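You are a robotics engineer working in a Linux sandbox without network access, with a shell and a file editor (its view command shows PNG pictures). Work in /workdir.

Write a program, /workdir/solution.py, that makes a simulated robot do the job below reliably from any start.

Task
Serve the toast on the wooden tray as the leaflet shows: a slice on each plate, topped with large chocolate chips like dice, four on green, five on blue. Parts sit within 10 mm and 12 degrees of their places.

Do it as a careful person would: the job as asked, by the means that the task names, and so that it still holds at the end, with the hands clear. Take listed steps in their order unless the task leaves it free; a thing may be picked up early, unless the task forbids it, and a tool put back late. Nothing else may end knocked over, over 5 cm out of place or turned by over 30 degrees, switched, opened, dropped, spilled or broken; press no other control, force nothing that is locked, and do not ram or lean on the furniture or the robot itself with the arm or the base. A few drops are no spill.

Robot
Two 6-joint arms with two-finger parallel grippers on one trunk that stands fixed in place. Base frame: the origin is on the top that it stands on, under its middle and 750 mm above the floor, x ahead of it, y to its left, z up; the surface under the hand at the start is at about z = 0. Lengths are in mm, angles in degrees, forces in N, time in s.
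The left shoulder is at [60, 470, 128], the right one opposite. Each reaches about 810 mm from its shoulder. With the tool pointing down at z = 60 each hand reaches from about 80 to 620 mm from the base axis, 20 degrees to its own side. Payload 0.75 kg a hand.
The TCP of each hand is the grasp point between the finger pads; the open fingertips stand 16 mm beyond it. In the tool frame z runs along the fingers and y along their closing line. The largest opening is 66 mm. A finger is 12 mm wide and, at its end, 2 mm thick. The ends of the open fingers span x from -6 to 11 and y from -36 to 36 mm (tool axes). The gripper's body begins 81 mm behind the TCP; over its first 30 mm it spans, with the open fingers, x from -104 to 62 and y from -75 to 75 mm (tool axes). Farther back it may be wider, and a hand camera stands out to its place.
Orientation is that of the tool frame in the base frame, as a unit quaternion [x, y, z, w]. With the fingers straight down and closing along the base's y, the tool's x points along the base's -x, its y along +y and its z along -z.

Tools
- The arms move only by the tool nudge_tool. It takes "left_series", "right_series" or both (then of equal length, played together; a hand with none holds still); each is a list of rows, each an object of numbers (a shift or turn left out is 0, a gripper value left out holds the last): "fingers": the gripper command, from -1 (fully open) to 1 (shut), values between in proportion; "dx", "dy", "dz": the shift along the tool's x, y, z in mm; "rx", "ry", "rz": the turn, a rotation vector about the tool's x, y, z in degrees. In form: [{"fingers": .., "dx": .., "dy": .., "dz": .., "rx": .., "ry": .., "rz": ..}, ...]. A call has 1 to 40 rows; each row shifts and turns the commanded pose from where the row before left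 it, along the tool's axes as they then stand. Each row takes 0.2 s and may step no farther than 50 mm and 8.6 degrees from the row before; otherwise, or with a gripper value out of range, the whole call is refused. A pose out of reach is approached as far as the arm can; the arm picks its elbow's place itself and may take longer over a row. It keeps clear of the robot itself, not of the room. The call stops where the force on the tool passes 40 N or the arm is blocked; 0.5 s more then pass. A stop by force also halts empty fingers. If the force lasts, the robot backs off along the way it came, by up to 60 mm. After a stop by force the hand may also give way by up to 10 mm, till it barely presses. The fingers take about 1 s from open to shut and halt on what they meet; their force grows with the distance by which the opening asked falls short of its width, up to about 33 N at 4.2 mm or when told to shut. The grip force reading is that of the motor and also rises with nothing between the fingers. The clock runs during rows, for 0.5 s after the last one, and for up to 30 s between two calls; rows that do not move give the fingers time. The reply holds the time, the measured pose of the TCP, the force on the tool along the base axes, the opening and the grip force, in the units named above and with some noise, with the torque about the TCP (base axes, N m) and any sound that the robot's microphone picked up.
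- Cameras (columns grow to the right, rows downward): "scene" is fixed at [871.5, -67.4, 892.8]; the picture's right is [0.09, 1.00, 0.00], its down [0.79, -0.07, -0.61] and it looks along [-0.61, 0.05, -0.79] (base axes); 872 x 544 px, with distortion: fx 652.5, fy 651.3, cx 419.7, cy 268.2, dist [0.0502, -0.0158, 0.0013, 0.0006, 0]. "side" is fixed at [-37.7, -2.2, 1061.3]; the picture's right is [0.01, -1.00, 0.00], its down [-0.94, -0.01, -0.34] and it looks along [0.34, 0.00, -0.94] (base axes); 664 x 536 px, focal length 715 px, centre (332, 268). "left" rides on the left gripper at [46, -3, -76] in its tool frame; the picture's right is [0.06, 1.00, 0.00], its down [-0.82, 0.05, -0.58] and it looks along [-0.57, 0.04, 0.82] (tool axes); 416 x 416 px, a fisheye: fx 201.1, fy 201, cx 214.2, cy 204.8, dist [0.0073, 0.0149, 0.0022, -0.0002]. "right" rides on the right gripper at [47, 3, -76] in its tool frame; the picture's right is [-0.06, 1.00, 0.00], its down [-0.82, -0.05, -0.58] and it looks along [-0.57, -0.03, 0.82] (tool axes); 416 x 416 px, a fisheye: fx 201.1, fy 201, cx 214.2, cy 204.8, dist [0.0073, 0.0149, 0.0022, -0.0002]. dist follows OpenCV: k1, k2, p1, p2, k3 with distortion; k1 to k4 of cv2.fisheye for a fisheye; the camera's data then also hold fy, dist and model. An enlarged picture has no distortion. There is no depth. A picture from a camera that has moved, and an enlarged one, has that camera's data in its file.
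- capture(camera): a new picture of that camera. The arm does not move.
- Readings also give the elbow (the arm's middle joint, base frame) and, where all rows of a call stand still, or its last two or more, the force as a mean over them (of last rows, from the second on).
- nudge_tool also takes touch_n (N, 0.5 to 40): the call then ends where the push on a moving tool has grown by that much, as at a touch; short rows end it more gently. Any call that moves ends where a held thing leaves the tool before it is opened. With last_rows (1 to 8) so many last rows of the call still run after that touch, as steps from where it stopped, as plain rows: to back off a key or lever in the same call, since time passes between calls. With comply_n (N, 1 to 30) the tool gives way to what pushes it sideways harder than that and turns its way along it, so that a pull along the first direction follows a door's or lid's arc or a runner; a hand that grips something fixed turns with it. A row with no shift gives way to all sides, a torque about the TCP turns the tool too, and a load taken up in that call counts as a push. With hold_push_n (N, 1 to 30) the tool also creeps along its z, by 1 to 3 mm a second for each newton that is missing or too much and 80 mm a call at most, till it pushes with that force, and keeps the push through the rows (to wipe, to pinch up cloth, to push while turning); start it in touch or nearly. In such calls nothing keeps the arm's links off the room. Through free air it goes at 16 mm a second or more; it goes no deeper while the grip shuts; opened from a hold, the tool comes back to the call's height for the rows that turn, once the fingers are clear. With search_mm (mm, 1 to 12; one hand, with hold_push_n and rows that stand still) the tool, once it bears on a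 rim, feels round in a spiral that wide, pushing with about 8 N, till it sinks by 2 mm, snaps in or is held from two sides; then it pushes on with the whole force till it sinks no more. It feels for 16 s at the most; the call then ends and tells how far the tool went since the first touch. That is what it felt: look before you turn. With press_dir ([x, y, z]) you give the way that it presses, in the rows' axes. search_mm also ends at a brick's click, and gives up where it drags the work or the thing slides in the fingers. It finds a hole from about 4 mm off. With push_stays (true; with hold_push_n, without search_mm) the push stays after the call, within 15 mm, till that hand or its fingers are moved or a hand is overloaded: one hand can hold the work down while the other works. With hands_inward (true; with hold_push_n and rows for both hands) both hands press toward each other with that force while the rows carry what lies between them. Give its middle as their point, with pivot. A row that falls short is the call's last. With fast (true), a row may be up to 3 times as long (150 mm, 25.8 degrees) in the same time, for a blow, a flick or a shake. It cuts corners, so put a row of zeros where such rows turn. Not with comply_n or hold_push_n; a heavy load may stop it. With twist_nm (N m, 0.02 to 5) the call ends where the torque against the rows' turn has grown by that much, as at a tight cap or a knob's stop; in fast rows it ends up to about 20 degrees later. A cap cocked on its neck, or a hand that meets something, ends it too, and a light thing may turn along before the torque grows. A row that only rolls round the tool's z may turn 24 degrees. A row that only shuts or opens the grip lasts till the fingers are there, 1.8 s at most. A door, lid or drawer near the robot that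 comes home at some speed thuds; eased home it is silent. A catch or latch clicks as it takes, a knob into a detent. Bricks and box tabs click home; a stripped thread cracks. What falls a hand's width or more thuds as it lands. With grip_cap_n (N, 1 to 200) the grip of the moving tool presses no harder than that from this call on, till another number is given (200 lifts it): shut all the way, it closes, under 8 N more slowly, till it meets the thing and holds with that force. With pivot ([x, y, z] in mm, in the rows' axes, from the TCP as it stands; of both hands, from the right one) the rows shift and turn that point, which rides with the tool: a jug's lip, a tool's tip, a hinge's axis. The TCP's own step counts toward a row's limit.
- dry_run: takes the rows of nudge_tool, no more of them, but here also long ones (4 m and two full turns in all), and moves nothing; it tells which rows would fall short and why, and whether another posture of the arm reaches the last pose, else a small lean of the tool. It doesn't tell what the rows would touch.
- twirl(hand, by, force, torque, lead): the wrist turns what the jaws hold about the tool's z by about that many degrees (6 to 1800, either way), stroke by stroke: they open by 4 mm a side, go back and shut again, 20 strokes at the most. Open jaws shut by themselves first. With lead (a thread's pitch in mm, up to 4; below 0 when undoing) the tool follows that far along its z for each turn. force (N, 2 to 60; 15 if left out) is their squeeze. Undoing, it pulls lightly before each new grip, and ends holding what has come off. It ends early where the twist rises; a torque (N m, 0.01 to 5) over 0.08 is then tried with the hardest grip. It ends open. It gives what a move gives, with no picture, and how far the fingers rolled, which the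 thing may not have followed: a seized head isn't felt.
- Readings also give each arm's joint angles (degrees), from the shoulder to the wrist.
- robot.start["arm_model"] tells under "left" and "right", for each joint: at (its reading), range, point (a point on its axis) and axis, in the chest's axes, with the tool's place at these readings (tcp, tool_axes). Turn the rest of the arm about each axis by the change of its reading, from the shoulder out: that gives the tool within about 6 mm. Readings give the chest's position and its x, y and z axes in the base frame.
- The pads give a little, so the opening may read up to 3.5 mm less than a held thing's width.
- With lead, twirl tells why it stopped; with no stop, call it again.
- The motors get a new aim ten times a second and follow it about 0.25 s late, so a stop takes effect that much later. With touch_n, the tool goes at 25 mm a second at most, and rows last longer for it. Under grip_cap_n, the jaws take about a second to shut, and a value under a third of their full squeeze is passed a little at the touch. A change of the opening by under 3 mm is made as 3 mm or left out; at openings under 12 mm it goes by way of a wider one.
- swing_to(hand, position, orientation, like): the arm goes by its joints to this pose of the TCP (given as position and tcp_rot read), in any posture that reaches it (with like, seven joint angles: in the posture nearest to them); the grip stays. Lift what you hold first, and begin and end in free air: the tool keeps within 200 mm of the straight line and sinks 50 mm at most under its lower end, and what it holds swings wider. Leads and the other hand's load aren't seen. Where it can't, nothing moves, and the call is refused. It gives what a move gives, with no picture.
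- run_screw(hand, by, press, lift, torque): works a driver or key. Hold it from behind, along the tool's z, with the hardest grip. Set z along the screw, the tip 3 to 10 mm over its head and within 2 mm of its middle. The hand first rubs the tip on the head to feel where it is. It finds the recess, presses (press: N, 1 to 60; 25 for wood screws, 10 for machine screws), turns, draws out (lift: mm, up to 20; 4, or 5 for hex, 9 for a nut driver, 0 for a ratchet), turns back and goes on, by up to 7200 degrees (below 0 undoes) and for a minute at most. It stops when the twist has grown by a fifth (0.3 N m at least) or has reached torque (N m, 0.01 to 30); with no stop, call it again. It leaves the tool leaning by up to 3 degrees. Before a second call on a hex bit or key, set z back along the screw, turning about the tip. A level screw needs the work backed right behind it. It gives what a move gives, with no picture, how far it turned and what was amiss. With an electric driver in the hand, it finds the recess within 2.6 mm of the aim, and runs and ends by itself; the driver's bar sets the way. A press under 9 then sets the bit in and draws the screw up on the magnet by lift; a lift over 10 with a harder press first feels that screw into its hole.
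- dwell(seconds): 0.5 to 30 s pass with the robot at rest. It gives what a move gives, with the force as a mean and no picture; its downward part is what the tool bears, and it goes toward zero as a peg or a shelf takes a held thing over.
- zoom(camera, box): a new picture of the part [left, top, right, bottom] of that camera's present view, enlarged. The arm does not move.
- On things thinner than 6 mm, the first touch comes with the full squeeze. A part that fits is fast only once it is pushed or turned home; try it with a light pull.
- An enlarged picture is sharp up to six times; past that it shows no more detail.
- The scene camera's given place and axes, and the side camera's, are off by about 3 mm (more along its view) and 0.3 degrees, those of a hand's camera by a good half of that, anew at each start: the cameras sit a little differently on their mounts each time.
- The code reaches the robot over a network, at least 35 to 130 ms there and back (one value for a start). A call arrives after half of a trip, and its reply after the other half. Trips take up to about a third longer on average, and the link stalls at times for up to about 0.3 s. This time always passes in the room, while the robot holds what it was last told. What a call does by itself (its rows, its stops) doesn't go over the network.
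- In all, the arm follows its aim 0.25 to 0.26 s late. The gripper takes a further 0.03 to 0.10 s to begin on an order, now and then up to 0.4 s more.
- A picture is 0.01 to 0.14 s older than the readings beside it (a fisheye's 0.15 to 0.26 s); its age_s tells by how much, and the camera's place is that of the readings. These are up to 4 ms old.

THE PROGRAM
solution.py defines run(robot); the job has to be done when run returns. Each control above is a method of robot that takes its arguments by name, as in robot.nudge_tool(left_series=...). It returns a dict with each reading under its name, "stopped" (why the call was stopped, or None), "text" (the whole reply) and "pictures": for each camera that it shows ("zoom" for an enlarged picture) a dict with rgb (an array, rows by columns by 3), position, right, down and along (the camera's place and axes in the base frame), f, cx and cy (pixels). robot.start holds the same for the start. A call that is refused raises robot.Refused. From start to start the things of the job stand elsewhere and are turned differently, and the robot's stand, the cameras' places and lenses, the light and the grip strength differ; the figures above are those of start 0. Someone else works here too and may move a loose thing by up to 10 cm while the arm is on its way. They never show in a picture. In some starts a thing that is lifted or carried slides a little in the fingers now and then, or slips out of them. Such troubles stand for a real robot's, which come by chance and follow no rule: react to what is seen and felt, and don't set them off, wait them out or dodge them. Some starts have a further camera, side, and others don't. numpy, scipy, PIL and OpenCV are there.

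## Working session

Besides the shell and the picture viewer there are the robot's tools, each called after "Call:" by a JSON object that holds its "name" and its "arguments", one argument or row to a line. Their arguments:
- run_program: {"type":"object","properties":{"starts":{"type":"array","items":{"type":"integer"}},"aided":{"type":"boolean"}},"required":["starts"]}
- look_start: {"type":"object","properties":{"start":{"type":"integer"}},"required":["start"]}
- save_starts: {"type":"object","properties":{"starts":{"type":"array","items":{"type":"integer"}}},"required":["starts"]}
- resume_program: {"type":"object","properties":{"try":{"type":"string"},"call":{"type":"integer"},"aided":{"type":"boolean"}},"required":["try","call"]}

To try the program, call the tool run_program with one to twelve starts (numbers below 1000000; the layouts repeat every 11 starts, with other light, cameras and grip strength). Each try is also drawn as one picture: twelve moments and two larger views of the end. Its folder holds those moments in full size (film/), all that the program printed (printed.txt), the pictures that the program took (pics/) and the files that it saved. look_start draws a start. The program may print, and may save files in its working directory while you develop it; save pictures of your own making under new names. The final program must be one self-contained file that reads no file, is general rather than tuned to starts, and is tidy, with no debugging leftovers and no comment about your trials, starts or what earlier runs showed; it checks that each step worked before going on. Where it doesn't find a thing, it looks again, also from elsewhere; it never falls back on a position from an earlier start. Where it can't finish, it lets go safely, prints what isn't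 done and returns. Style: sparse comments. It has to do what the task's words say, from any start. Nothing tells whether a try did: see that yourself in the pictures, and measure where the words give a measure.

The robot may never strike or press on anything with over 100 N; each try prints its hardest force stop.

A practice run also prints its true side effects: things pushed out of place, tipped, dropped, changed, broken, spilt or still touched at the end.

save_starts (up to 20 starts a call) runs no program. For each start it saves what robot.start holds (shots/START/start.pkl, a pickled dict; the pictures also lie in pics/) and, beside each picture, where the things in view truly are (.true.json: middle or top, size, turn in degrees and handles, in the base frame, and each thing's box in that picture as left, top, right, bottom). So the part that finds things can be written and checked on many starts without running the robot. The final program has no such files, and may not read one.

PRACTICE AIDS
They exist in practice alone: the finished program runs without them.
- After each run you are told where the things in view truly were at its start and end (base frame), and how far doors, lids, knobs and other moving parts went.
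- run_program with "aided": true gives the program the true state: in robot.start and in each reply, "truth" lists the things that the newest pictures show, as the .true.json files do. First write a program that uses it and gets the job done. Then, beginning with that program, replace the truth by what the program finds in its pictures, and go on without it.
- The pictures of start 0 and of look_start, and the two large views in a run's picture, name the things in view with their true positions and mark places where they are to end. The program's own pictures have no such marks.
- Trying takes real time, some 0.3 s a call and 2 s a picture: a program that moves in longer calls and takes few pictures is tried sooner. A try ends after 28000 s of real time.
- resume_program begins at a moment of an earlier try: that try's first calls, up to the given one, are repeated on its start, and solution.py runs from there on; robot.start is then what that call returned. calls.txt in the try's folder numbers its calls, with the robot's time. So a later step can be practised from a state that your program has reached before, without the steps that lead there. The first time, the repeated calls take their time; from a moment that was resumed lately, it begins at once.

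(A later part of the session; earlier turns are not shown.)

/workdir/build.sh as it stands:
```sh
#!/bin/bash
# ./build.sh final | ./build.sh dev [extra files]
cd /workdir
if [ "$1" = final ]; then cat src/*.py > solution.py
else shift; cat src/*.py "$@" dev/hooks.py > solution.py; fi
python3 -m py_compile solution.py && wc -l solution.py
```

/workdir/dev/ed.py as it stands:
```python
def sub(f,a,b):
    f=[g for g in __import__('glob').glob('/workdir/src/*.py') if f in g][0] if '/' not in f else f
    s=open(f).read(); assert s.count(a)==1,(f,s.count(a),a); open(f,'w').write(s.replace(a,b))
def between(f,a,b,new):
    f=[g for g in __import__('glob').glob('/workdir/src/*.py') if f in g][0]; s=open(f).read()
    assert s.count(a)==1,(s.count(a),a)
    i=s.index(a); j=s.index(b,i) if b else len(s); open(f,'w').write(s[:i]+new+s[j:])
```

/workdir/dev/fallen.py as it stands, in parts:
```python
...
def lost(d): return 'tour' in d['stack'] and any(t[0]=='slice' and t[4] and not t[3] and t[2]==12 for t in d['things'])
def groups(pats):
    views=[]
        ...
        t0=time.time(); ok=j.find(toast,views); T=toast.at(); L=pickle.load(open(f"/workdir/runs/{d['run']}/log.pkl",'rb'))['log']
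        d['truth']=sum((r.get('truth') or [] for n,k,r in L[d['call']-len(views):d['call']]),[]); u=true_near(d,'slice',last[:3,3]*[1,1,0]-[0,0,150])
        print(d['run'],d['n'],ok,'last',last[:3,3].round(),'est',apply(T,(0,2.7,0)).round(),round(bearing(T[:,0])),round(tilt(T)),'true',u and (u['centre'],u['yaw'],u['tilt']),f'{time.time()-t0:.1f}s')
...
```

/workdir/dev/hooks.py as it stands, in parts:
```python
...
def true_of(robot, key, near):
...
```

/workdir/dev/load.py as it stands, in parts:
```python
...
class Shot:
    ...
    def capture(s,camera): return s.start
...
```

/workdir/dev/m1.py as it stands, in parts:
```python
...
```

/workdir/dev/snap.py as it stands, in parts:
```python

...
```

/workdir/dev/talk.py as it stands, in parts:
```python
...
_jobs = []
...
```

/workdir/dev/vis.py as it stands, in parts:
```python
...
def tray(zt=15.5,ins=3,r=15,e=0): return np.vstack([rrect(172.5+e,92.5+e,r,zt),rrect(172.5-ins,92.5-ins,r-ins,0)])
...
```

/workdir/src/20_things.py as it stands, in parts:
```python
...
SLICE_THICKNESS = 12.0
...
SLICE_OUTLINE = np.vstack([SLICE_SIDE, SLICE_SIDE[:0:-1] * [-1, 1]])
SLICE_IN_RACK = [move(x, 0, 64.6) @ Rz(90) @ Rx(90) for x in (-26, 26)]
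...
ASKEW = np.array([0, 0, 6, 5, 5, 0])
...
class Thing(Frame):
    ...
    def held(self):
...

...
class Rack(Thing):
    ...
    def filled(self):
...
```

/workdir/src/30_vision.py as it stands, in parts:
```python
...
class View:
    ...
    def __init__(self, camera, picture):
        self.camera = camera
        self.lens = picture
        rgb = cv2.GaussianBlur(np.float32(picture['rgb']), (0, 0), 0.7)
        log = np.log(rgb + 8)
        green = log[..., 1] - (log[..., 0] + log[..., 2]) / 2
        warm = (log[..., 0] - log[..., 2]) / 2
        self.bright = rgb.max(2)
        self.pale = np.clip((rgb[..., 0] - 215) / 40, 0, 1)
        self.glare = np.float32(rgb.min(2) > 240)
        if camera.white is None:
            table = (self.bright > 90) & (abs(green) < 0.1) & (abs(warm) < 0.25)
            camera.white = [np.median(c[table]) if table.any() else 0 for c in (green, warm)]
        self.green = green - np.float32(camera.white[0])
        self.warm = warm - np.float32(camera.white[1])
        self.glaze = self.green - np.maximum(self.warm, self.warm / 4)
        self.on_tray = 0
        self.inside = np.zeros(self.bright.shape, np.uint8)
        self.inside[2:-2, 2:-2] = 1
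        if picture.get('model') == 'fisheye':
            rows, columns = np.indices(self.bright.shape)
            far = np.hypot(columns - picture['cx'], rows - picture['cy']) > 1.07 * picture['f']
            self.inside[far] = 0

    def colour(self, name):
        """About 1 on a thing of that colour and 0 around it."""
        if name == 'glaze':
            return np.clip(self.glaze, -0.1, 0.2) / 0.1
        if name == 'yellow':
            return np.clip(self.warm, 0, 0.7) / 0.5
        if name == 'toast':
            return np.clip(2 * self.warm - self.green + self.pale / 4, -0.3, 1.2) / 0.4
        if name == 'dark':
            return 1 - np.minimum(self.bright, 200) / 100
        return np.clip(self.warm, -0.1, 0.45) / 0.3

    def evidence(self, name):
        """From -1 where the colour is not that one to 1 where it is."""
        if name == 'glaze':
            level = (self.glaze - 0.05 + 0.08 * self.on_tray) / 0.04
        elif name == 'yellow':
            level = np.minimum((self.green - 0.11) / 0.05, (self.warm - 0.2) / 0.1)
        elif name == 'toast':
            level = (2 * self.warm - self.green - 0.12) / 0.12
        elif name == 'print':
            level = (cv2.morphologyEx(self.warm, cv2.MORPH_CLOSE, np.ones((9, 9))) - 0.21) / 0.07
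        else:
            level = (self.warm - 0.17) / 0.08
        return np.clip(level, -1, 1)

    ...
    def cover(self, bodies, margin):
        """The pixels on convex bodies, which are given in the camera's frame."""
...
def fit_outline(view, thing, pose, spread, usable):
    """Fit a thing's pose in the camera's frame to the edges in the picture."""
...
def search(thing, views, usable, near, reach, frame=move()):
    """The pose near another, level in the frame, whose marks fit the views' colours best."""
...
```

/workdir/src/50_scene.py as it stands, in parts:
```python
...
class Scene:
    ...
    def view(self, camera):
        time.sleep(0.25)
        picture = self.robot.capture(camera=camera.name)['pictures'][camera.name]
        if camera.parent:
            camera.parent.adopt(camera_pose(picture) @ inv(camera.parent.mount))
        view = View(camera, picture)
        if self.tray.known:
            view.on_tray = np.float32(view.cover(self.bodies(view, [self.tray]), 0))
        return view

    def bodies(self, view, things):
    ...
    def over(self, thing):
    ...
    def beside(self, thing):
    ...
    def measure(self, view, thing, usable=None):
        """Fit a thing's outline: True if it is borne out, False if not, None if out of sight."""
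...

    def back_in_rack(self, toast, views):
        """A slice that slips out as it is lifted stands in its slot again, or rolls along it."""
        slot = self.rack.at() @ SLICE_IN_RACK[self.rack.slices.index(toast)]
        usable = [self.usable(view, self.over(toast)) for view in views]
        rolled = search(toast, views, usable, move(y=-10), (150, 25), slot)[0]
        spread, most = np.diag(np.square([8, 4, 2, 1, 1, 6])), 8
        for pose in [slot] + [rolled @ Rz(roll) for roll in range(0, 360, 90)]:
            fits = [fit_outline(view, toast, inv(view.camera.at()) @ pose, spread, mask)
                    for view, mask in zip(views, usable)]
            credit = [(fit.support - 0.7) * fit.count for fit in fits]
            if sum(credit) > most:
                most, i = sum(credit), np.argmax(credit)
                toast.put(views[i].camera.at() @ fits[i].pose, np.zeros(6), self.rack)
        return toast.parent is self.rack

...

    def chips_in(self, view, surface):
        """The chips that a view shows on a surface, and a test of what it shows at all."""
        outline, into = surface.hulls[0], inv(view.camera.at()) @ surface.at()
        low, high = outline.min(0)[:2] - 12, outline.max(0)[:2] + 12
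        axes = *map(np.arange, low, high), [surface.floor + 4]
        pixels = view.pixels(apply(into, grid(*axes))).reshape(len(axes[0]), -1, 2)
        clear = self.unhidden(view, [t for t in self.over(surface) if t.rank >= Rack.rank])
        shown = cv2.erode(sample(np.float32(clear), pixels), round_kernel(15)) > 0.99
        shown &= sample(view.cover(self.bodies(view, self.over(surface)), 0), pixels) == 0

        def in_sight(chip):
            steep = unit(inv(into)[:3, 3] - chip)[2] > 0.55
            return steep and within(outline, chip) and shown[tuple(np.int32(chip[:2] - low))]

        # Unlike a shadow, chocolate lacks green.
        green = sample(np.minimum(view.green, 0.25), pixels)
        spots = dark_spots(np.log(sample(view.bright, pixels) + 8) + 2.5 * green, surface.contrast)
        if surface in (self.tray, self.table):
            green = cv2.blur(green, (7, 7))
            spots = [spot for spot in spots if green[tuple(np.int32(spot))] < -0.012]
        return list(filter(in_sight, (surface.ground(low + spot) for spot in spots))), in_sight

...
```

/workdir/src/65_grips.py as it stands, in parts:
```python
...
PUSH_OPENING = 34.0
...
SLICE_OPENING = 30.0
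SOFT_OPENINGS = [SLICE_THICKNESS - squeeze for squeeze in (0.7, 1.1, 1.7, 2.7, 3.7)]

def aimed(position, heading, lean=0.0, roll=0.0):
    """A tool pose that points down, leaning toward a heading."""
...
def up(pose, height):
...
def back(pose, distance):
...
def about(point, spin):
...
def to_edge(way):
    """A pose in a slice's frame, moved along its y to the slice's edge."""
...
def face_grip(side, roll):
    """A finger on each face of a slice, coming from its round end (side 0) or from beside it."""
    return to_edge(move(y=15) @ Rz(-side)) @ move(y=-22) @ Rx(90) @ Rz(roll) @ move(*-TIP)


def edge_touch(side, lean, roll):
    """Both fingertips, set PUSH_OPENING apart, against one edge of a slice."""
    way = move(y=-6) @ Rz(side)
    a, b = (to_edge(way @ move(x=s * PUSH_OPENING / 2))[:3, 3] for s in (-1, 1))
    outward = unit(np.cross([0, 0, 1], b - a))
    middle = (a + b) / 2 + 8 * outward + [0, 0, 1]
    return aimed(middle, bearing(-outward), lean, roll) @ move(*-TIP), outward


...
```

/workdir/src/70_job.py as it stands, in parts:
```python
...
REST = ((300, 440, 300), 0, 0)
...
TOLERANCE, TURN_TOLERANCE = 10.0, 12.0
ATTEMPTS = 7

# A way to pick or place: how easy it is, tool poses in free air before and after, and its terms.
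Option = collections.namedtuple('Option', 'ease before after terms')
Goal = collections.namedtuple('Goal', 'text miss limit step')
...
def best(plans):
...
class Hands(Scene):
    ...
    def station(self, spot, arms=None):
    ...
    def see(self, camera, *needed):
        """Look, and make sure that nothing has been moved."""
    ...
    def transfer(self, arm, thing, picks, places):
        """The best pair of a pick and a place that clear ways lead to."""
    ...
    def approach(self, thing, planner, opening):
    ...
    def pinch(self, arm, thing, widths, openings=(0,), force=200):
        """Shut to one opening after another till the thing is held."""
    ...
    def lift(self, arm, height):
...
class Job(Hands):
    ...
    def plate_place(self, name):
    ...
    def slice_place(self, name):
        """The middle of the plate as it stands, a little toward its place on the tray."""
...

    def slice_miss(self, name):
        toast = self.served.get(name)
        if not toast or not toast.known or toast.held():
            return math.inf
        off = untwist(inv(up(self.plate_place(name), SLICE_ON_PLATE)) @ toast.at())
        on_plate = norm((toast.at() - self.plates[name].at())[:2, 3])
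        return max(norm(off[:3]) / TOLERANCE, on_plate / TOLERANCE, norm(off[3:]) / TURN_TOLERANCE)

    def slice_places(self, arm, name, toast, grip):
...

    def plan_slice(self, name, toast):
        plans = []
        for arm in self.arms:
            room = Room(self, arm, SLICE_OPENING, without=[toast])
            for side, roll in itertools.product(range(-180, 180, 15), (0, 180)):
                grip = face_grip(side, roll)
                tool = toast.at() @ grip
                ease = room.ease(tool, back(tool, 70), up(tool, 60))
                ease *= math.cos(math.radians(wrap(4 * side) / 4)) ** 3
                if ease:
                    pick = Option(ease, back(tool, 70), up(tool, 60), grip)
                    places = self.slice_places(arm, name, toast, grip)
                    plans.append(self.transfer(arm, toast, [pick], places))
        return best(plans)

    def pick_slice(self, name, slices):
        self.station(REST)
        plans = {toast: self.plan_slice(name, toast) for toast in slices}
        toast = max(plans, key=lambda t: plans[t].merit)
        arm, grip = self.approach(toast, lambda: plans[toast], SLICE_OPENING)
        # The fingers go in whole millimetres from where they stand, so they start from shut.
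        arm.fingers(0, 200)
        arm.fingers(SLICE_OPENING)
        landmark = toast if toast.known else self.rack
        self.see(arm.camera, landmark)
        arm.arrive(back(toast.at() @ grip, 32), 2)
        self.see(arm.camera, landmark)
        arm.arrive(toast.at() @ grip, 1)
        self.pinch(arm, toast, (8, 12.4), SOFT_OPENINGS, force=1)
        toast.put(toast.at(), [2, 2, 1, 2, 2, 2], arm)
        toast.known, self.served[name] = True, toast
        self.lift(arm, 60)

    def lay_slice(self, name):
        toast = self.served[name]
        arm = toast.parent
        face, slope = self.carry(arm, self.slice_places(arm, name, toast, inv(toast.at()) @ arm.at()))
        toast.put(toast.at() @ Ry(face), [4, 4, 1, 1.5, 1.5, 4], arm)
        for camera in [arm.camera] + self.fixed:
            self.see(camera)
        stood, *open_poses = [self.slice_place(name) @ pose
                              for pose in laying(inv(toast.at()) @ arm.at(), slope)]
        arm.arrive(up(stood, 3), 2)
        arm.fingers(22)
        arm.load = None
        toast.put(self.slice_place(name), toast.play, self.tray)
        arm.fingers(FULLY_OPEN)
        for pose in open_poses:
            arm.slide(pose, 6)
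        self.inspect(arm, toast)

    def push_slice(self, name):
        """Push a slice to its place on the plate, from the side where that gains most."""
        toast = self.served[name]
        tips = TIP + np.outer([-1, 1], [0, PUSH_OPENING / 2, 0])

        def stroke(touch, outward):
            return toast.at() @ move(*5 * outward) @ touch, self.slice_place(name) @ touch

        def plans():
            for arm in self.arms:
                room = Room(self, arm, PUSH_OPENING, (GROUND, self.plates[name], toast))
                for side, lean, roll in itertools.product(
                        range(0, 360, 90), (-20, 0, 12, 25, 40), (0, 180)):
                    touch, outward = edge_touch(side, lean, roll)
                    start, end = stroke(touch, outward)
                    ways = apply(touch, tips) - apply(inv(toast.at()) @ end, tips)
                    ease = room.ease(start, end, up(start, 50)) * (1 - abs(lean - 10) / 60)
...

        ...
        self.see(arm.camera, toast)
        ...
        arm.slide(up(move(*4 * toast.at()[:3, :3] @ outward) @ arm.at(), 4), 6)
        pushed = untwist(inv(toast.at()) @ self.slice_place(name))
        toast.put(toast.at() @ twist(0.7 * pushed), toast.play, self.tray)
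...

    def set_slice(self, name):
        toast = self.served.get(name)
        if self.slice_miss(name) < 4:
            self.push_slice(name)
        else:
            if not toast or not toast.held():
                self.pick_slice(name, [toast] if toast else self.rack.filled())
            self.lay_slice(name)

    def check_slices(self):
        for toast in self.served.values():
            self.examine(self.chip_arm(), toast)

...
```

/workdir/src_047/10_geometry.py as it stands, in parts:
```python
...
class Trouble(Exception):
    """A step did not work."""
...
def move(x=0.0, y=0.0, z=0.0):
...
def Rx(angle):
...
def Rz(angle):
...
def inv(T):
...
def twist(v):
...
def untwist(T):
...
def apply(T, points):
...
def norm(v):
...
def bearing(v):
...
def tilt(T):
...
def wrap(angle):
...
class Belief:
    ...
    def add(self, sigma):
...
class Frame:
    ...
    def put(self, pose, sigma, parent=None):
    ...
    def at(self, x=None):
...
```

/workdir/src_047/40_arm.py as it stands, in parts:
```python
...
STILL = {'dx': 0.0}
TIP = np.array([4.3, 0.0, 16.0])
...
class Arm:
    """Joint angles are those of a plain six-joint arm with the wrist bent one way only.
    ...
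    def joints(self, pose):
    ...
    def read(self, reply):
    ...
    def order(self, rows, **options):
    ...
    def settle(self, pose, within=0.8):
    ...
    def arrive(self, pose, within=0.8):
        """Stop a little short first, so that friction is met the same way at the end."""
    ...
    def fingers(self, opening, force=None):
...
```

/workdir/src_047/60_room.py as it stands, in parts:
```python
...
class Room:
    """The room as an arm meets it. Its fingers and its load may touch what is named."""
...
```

```bash
cd /workdir && cat > /tmp/e.py <<'EOF'
exec(open('/workdir/dev/ed.py').read())
sub('30_','''        self.on_tray = 0
''','''        self.on_tray = self.bare_tray = 0
''')
sub('30_','''    def colour(self, name):''','''    def toast(self, pale):
        wood = np.clip((0.24 * self.warm - self.green) / 0.03, 0, 1) * self.bare_tray
        return (2 * self.warm - self.green + pale / 4) * (1 - wood)

    def colour(self, name):''')
sub('30_','np.clip(2 * self.warm - self.green + self.pale / 4, -0.3, 1.2)','np.clip(self.toast(self.pale), -0.3, 1.2)')
sub('30_','(2 * self.warm - self.green - 0.12) / 0.12','(self.toast(self.pale * self.on_tray) - 0.12) / 0.12')
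sub('50_','''            view.on_tray = np.float32(view.cover(self.bodies(view, [self.tray]), 0))
''','''            plates = [plate for plate in self.plates.values() if plate.known]
            view.on_tray = np.float32(view.cover(self.bodies(view, [self.tray]), 0))
            view.bare_tray = view.on_tray > view.cover(self.bodies(view, plates), 0)
''')
between('50_','    def back_in_rack(','\n    def chips_in','''    def likeliest(self, thing, guesses, sigma, views):
        """Of guesses at a thing's pose, the fit that the views bear out best, and how well."""
        usable = [self.usable(view, self.over(thing)) for view in views]
        results = []
        for pose in guesses:
            fits = [fit_outline(view, thing, inv(view.camera.at()) @ pose, np.diag(np.square(sigma)), mask)
                    for view, mask in zip(views, usable)]
            credit = [(fit.support - 0.7) * fit.count for fit in fits]
            i = np.argmax(credit)
            results.append((views[i].camera.at() @ fits[i].pose, sum(credit)))
        return max(results, key=lambda result: result[1])

    def back_in_rack(self, toast, views):
        """A slice that slips out as it is lifted stands in its slot again, or rolls along it."""
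        slot = self.rack.at() @ SLICE_IN_RACK[self.rack.slices.index(toast)]
        usable = [self.usable(view, self.over(toast)) for view in views]
        rolled = search(toast, views, usable, move(y=-10), (150, 25), slot)[0]
        guesses = [slot] + [rolled @ Rz(roll) for roll in range(0, 360, 90)]
        pose, credit = self.likeliest(toast, guesses, [8, 4, 2, 1, 1, 6], views)
        if credit > 8:
            toast.put(pose, np.zeros(6), self.rack)
        return toast.parent is self.rack

    def find(self, thing, views):
        """Search the views for a thing, anywhere on the table or, once handled, on others."""
        if thing in self.rack.slices and self.back_in_rack(thing, views):
            return True
        if thing is self.leaflet:
            views = [v for v in views if v.camera.at()[0, 3] < self.tray.at()[0, 3] + 100]
        usable = [self.usable(view, self.beside(thing)) for view in views]
        pose, score = max((search(thing, views, usable, move(290, 0, height), (390, 560))
                           for height in ((6, 16, 26) if thing.handled else (0,))),
                          key=lambda result: result[1])
        if score > 0.45:
            play = thing.play + ASKEW * thing.handled
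            if thing in self.rack.slices:
                turned = [pose @ Rz(yaw) for yaw in range(0, 360, 30)]
                pose = self.likeliest(thing, turned, play, views)[0]
            thing.put(pose, play)
            verdicts = [thing is self.leaflet or self.measure(view, thing) for view in views]
            thing.known = verdicts.count(True) > verdicts.count(False)
        return thing.known
''')
EOF
python3 /tmp/e.py; sed -i "s/u=true_near(d,'slice',last\[:3,3\]\*\[1,1,0\]-\[0,0,150\])/u=true_near(d,'slice',T[:3,3])/" dev/fallen.py; python3 dev/fallen.py 046
```

```text
046_start32 47 True last [420. 198. 183.] est [362.  43.  28.] 64 8 true ([364.0, 41.0, 28.0], 63.0, 8) 1.0s
046_start32 51 True last [368.  17.  13.] est [362.  43.  28.] 65 4 true ([364.0, 41.0, 28.0], 63.0, 8) 1.1s
046_start32 55 True last [368.  18.  13.] est [361.  45.  28.] 64 8 true ([364.0, 41.0, 28.0], 63.0, 8) 1.0s
046_start33 55 True last [373. 275. 250.] est [635.  93.  29.] 180 2 true ([398.0, 312.0, 67.0], -109.0, 90) 1.0s
046_start33 59 False last [630. 100.  10.] est [640.  92.  26.] 180 0 true ([398.0, 312.0, 67.0], -109.0, 90) 1.0s
046_start34 45 False last [404. 325. 105.] est [404. 325. 107.] 85 90 true ([403.0, 322.0, 67.0], -95.0, 90) 0.6s
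046_start34 49 False last [404. 325. 105.] est [404. 325. 107.] 85 90 true ([403.0, 322.0, 67.0], -95.0, 90) 0.6s
046_start34 53 True last [404. 325. 105.] est [404. 322.  68.] 85 90 true ([403.0, 322.0, 67.0], -95.0, 90) 0.1s
046_start34 65 False last [352. 330. 100.] est [352. 330. 103.] 86 90 true ([348.0, 336.0, 67.0], -94.0, 90) 0.6s
046_start34 74 True last [359. 291. 178.] est [266. 323.   4.] 87 8 true ([263.0, 321.0, 6.0], -91.0, 180) 1.0s
046_start34 78 True last [265. 321.   9.] est [271. 319.  13.] 91 5 true ([263.0, 321.0, 6.0], -91.0, 180) 1.0s
046_start35 53 True last [420. 114. 184.] est [492. 136.  10.] -154 12 true ([492.0, 135.0, 15.0], -154.0, 13) 1.0s
046_start35 57 True last [470. 130.  10.] est [483. 130.  30.] -154 13 true ([492.0, 135.0, 15.0], -154.0, 13) 1.0s
046_start35 61 True last [470. 130.  10.] est [492. 136.  10.] -154 12 true ([492.0, 135.0, 15.0], -154.0, 13) 0.9s
046_start35 65 True last [470. 130.  10.] est [492. 136.  10.] -154 12 true ([492.0, 135.0, 15.0], -154.0, 13) 0.9s
046_start35 69 True last [470. 130.  10.] est [489. 134.  16.] -154 12 true ([492.0, 135.0, 15.0], -154.0, 13) 1.0s
046_start39 57 True last [215. -27. 123.] est [216.  33.  30.] 0 6 true ([215.0, 30.0, 29.0], -178.0, 173) 1.1s
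046_start39 61 True last [236.  46.  15.] est [216.  33.  31.] 1 7 true ([215.0, 30.0, 29.0], -178.0, 173) 1.2s
046_start39 65 True last [238.  45.  14.] est [215.  33.  31.] 1 7 true ([215.0, 30.0, 29.0], -178.0, 173) 1.1s
046_start39 69 True last [230.  45.  10.] est [216.  35.  30.] 0 5 true ([215.0, 30.0, 29.0], -178.0, 173) 1.2s
046_start39 73 True last [230.  45.  10.] est [215.  34.  31.] 1 7 true ([215.0, 30.0, 29.0], -178.0, 173) 1.2s
046_start40 53 True last [310.  77. 180.] est [283. 130.  18.] 61 14 true ([282.0, 130.0, 19.0], -120.0, 164) 1.2s
046_start40 57 True last [295. 120.  10.] est [283. 130.  18.] 61 14 true ([282.0, 130.0, 19.0], -120.0, 164) 1.2s
046_start40 61 True last [295. 120.  10.] est [283. 130.  18.] 61 14 true ([282.0, 130.0, 19.0], -120.0, 164) 1.2s
046_start40 65 True last [295. 120.  10.] est [283. 129.  17.] 58 13 true ([282.0, 130.0, 19.0], -120.0, 164) 1.1s
046_start40 69 True last [295. 120.  10.] est [282. 130.  18.] 61 14 true ([282.0, 130.0, 19.0], -120.0, 164) 1.1s
```

View /workdir/pics/m.png

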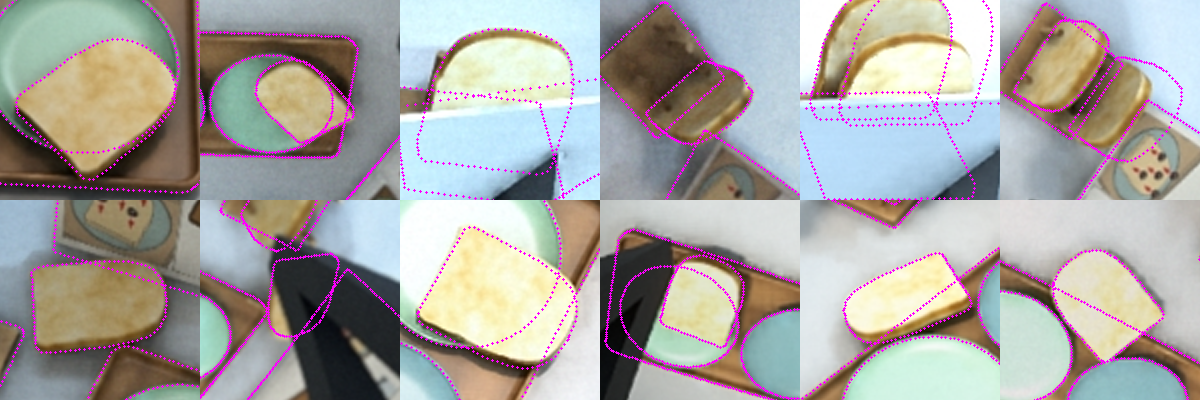

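```bash
cd /workdir && cat > /tmp/e.py <<'EOF'
exec(open('/workdir/dev/ed.py').read())
sub('65_','''def edge_touch(''','''def scooping(grip, angle):
    """Where the open fingers meet a slice, and where they hold it, tipped up by that angle."""
    along, under = grip[:3, 2], [0, 0, -SLICE_THICKNESS / 2]
    spin = angle * np.cross([0, 0, 1], along)
    foot = along * (SLICE_OUTLINE @ along[:2]).max() + under
    edge = apply(grip, TIP) - FACE_OVERLAP * along + under
    entry = back(up(grip, 5), 9) if angle else grip
    return about(edge, spin) @ entry, about(foot, spin) @ grip


def edge_touch(''')
sub('65_','@ move(y=-22) @ Rx(90) @ Rz(roll) @ move(*-TIP)','''
    return edge @ move(y=-FACE_OVERLAP) @ Rx(90) @ Rz(roll) @ move(*-TIP)''')
sub('65_','    return to_edge(move(y=15) @ Rz(-side)) \n','    edge = to_edge(move(y=15) @ Rz(-side))\n')
sub('65_','SOFT_OPENINGS =','FACE_OVERLAP = 22.0\nSOFT_OPENINGS =')
between('70_','    def plan_slice(','\n    def lay_slice','''    def plan_slice(self, name, toast):
        """A slice that has fallen may lie with an edge raised, and is then scooped up there."""
        angles = (25, 32, 39) * (tilt(toast.at()) < 40)
        plans = []
        for arm in self.arms:
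            room = Room(self, arm, SLICE_OPENING, without=[toast])
            for side, roll, angle in itertools.product(range(-180, 180, 15), (0, 180), (0, *angles)):
                grip = face_grip(side, roll)
                entry, tool = (toast.at() @ pose for pose in scooping(grip, angle))
                ease = room.ease(entry, tool, back(entry, 70), up(tool, 60))
                ease *= math.cos(math.radians(wrap(4 * side) / 4)) ** 3
                if ease:
                    pick = Option(ease, back(entry, 70), up(tool, 60), grip, angle)
                    places = self.slice_places(arm, name, toast, grip)
                    plans.append(self.transfer(arm, toast, [pick], places))
        return best(plans)

    def pick_slice(self, name, slices):
        self.station(REST)
        plans = {toast: self.plan_slice(name, toast) for toast in slices}
        toast = max(plans, key=lambda t: plans[t].merit)
        arm, grip = self.approach(toast, lambda: plans[toast], SLICE_OPENING)
        entry, hold = scooping(grip, plans[toast].pick.angle)
        # The fingers go in whole millimetres from where they stand, so they start from shut.
        arm.fingers(0, 200)
        arm.fingers(SLICE_OPENING)
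        landmark = toast if toast.known else self.rack
        self.see(arm.camera, landmark)
        arm.arrive(back(toast.at() @ entry, 32), 2)
        self.see(arm.camera, landmark)
        arm.arrive(toast.at() @ entry, 1)
        arm.settle(toast.at() @ hold, 3)
        self.pinch(arm, toast, (8, 12.4), SOFT_OPENINGS, force=1)
        toast.put(toast.at() @ hold @ inv(grip), [2, 2, 1, 2, 2, 2], arm)
        toast.known, self.served[name] = True, toast
        self.lift(arm, 60)
''')
sub('70_',"'ease before after terms')","'ease before after terms angle', defaults=[0])")
between('70_','''        tips = TIP + np.outer''','''        def plans():''','''        tips = TIP + np.outer([-1, 1], [0, PUSH_OPENING / 2, 0])
        later = Rz(self.slice_turn(name) - np.clip(self.slice_turn(name), -35, 35))

        def stroke(touch, outward):
            return toast.at() @ move(*5 * outward) @ touch, self.slice_place(name) @ later @ touch

''')
sub('70_','pushed = untwist(inv(toast.at()) @ self.slice_place(name))','pushed = untwist(inv(toast.at()) @ self.slice_place(name) @ later)')
sub('70_','''    def slice_miss(''','''    def slice_turn(self, name):
        return bearing(inv(self.plate_place(name)) @ self.served[name].at()[:, 0])

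    def slice_miss(''')
between('70_','    def set_slice(','\n    def check_slices','''    def set_slice(self, name):
        toast = self.served.get(name)
        on_plate = toast and not toast.held() and norm((toast.at() - self.slice_place(name))[:3, 3]) < 65
        if on_plate and (abs(self.slice_turn(name)) < 45 or not self.plan_slice(name, toast).merit):
            self.push_slice(name)
        else:
            if not toast or not toast.held():
                self.pick_slice(name, [toast] if toast else self.rack.filled())
            self.lay_slice(name)
''')
sub('70_','ATTEMPTS = 7','ATTEMPTS = 10')
EOF
python3 /tmp/e.py; cat > /tmp/p.py <<'EOF'
__name__='x'; exec(open('/workdir/dev/fallen.py').read())
done=set()
for j,toast,views,d in groups(sys.argv[1]):
    if d['run'] in done or not j.find(toast,views) or toast.parent: continue
    done.add(d['run']); name=[n for n,t in j.served.items() if t is toast][0]
    for a in j.arms:
        (x,y,z),h,l=REST; a.q=a.joints(aimed((x,y*a.sign,z),h,l))
    t0=time.time(); p=j.plan_slice(name,toast)
    print(d['run'],name,'off',round(norm((toast.at()-j.slice_place(name))[:3,3])),'turn',round(j.slice_turn(name)),f'merit {p.merit:.4f} {time.time()-t0:.1f}s',p.merit and (p.arm.side,round(p.pick.ease,2),p.pick.angle,apply(p.pick.terms,TIP),p.place.terms))
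EOF
python3 /tmp/p.py 046
```

```text
046_start32 green off 37 turn -137 merit 0.0000 0.4s 0.0
046_start33 green off 309 turn -22 merit 0.0000 0.3s 0.0
046_start34 blue off 391 turn -176 merit 0.0000 0.4s 0.0
046_start35 green off 172 turn 29 merit 0.0000 0.3s 0.0
046_start39 green off 50 turn -2 merit 0.3020 1.0s ('left', 0.47, 39, array([18.4, 19.9,  0. ]), (0, 37))
046_start40 green off 126 turn 67 merit 0.0514 0.6s ('right', 0.12, 32, array([-27.2, -12.2,   0. ]), (180, 45))
```

```bash
cd /workdir && cat > dev/xslice.py <<'EOF'

_rng = np.random.default_rng(int(time.time() * 1000) % 100000)
_far = {}; _send0 = Arm.send
def _send(arm, rows):
    t = arm.load
    if not isinstance(t, Slice) or _far.get(t) == 0: return _send0(arm, rows)
    s = _jobs[0]; name = [n for n in s.served if s.served[n] is t][0]
    far = _far.setdefault(t, _rng.uniform(45, 190)); T = arm.at(); G = inv(T) @ t.at(); n = None
    for i, r in enumerate(rows):
        T = T @ twist(np.array([r.get(k, 0.) for k in ('dx', 'dy', 'dz', 'rx', 'ry', 'rz')]))
        if norm((T @ G - s.slice_place(name))[:3, 3]) < far: n = i; break
    if n is None: return _send0(arm, rows)
    _far[t] = 0; _send0(arm, rows[:max(0, n - 30)])
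    o = arm.opening; F = lambda o: 1 - o / 33
    arm.order(rows[max(0, n - 30):n] + [dict(rows[n], fingers=F(o + 5)), STILL, STILL, STILL]); arm.fingers(11.3); arm.lost()
    tr = []
    for c in s.fixed + [arm.camera]:
        s.robot.capture(camera=c.name); tr.append(true_of(s.robot, t.name, t.at()[:3, 3]))
    u = min((u for u in tr if u), key=lambda u: norm(u['centre'] - t.at()[:3, 3]), default=None)
    print('DROP', len(s.robot.log), t.at()[:3, 3].round(), 'place', s.slice_place(name)[:2, 3].round(), u and (u['centre'], u['yaw'], u['tilt']))
    raise Trouble('left')
Arm.send = _send
CHIP_PLACES = {'green': [], 'blue': []}; Job.check_slices = lambda s: None; run = _run0
EOF
python3 dev/m1.py 0 5 8 2>&1 | cut -c1-400; ./build.sh dev dev/talk.py dev/xslice.py dev/snap.py
```

```text
l:green 0.82 45 | r:blue  0.54 45 | l:slice 0.43 (0, 45) | l:slice 0.73 (180, 37) | r:chip 0.58 12 | r:chip 0.62 0 | r:chip 0.73 24 | r:chip 0.59 12 | r:chip 0.74 0 | r:chip 0.75 0 | r:chip 0.79 0 | r:chip 0.69 0 | r:chip 0.73 0 | 
== 0 end 180 rows 1703 26.1s
l:green 0.56 45 | r:blue  0.55 45 | l:slice 0.73 (180, 45) | l:slice 0.76 (180, 37) | r:chip 0.64 0 | r:chip 0.64 0 | r:chip 0.72 0 | r:chip 0.71 0 | r:chip 0.66 0 | r:chip 0.50 0 | r:chip 0.61 12 | r:chip 0.69 0 | r:chip 0.67 0 | 
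== 5 end 0 rows 1739 26.7s
l:green 0.52 45 | r:blue  0.52 45 | l:slice 0.74 (180, 45) | l:slice 0.66 (180, 45) | r:chip 0.74 24 | r:chip 0.61 12 | r:chip 0.47 12 | r:chip 0.61 0 | r:chip 0.79 0 | r:chip 0.76 0 | r:chip 0.80 0 | r:chip 0.78 0 | r:chip 0.80 0 | 
== 8 end 0 rows 1626 28.2s
2170 solution.py
```

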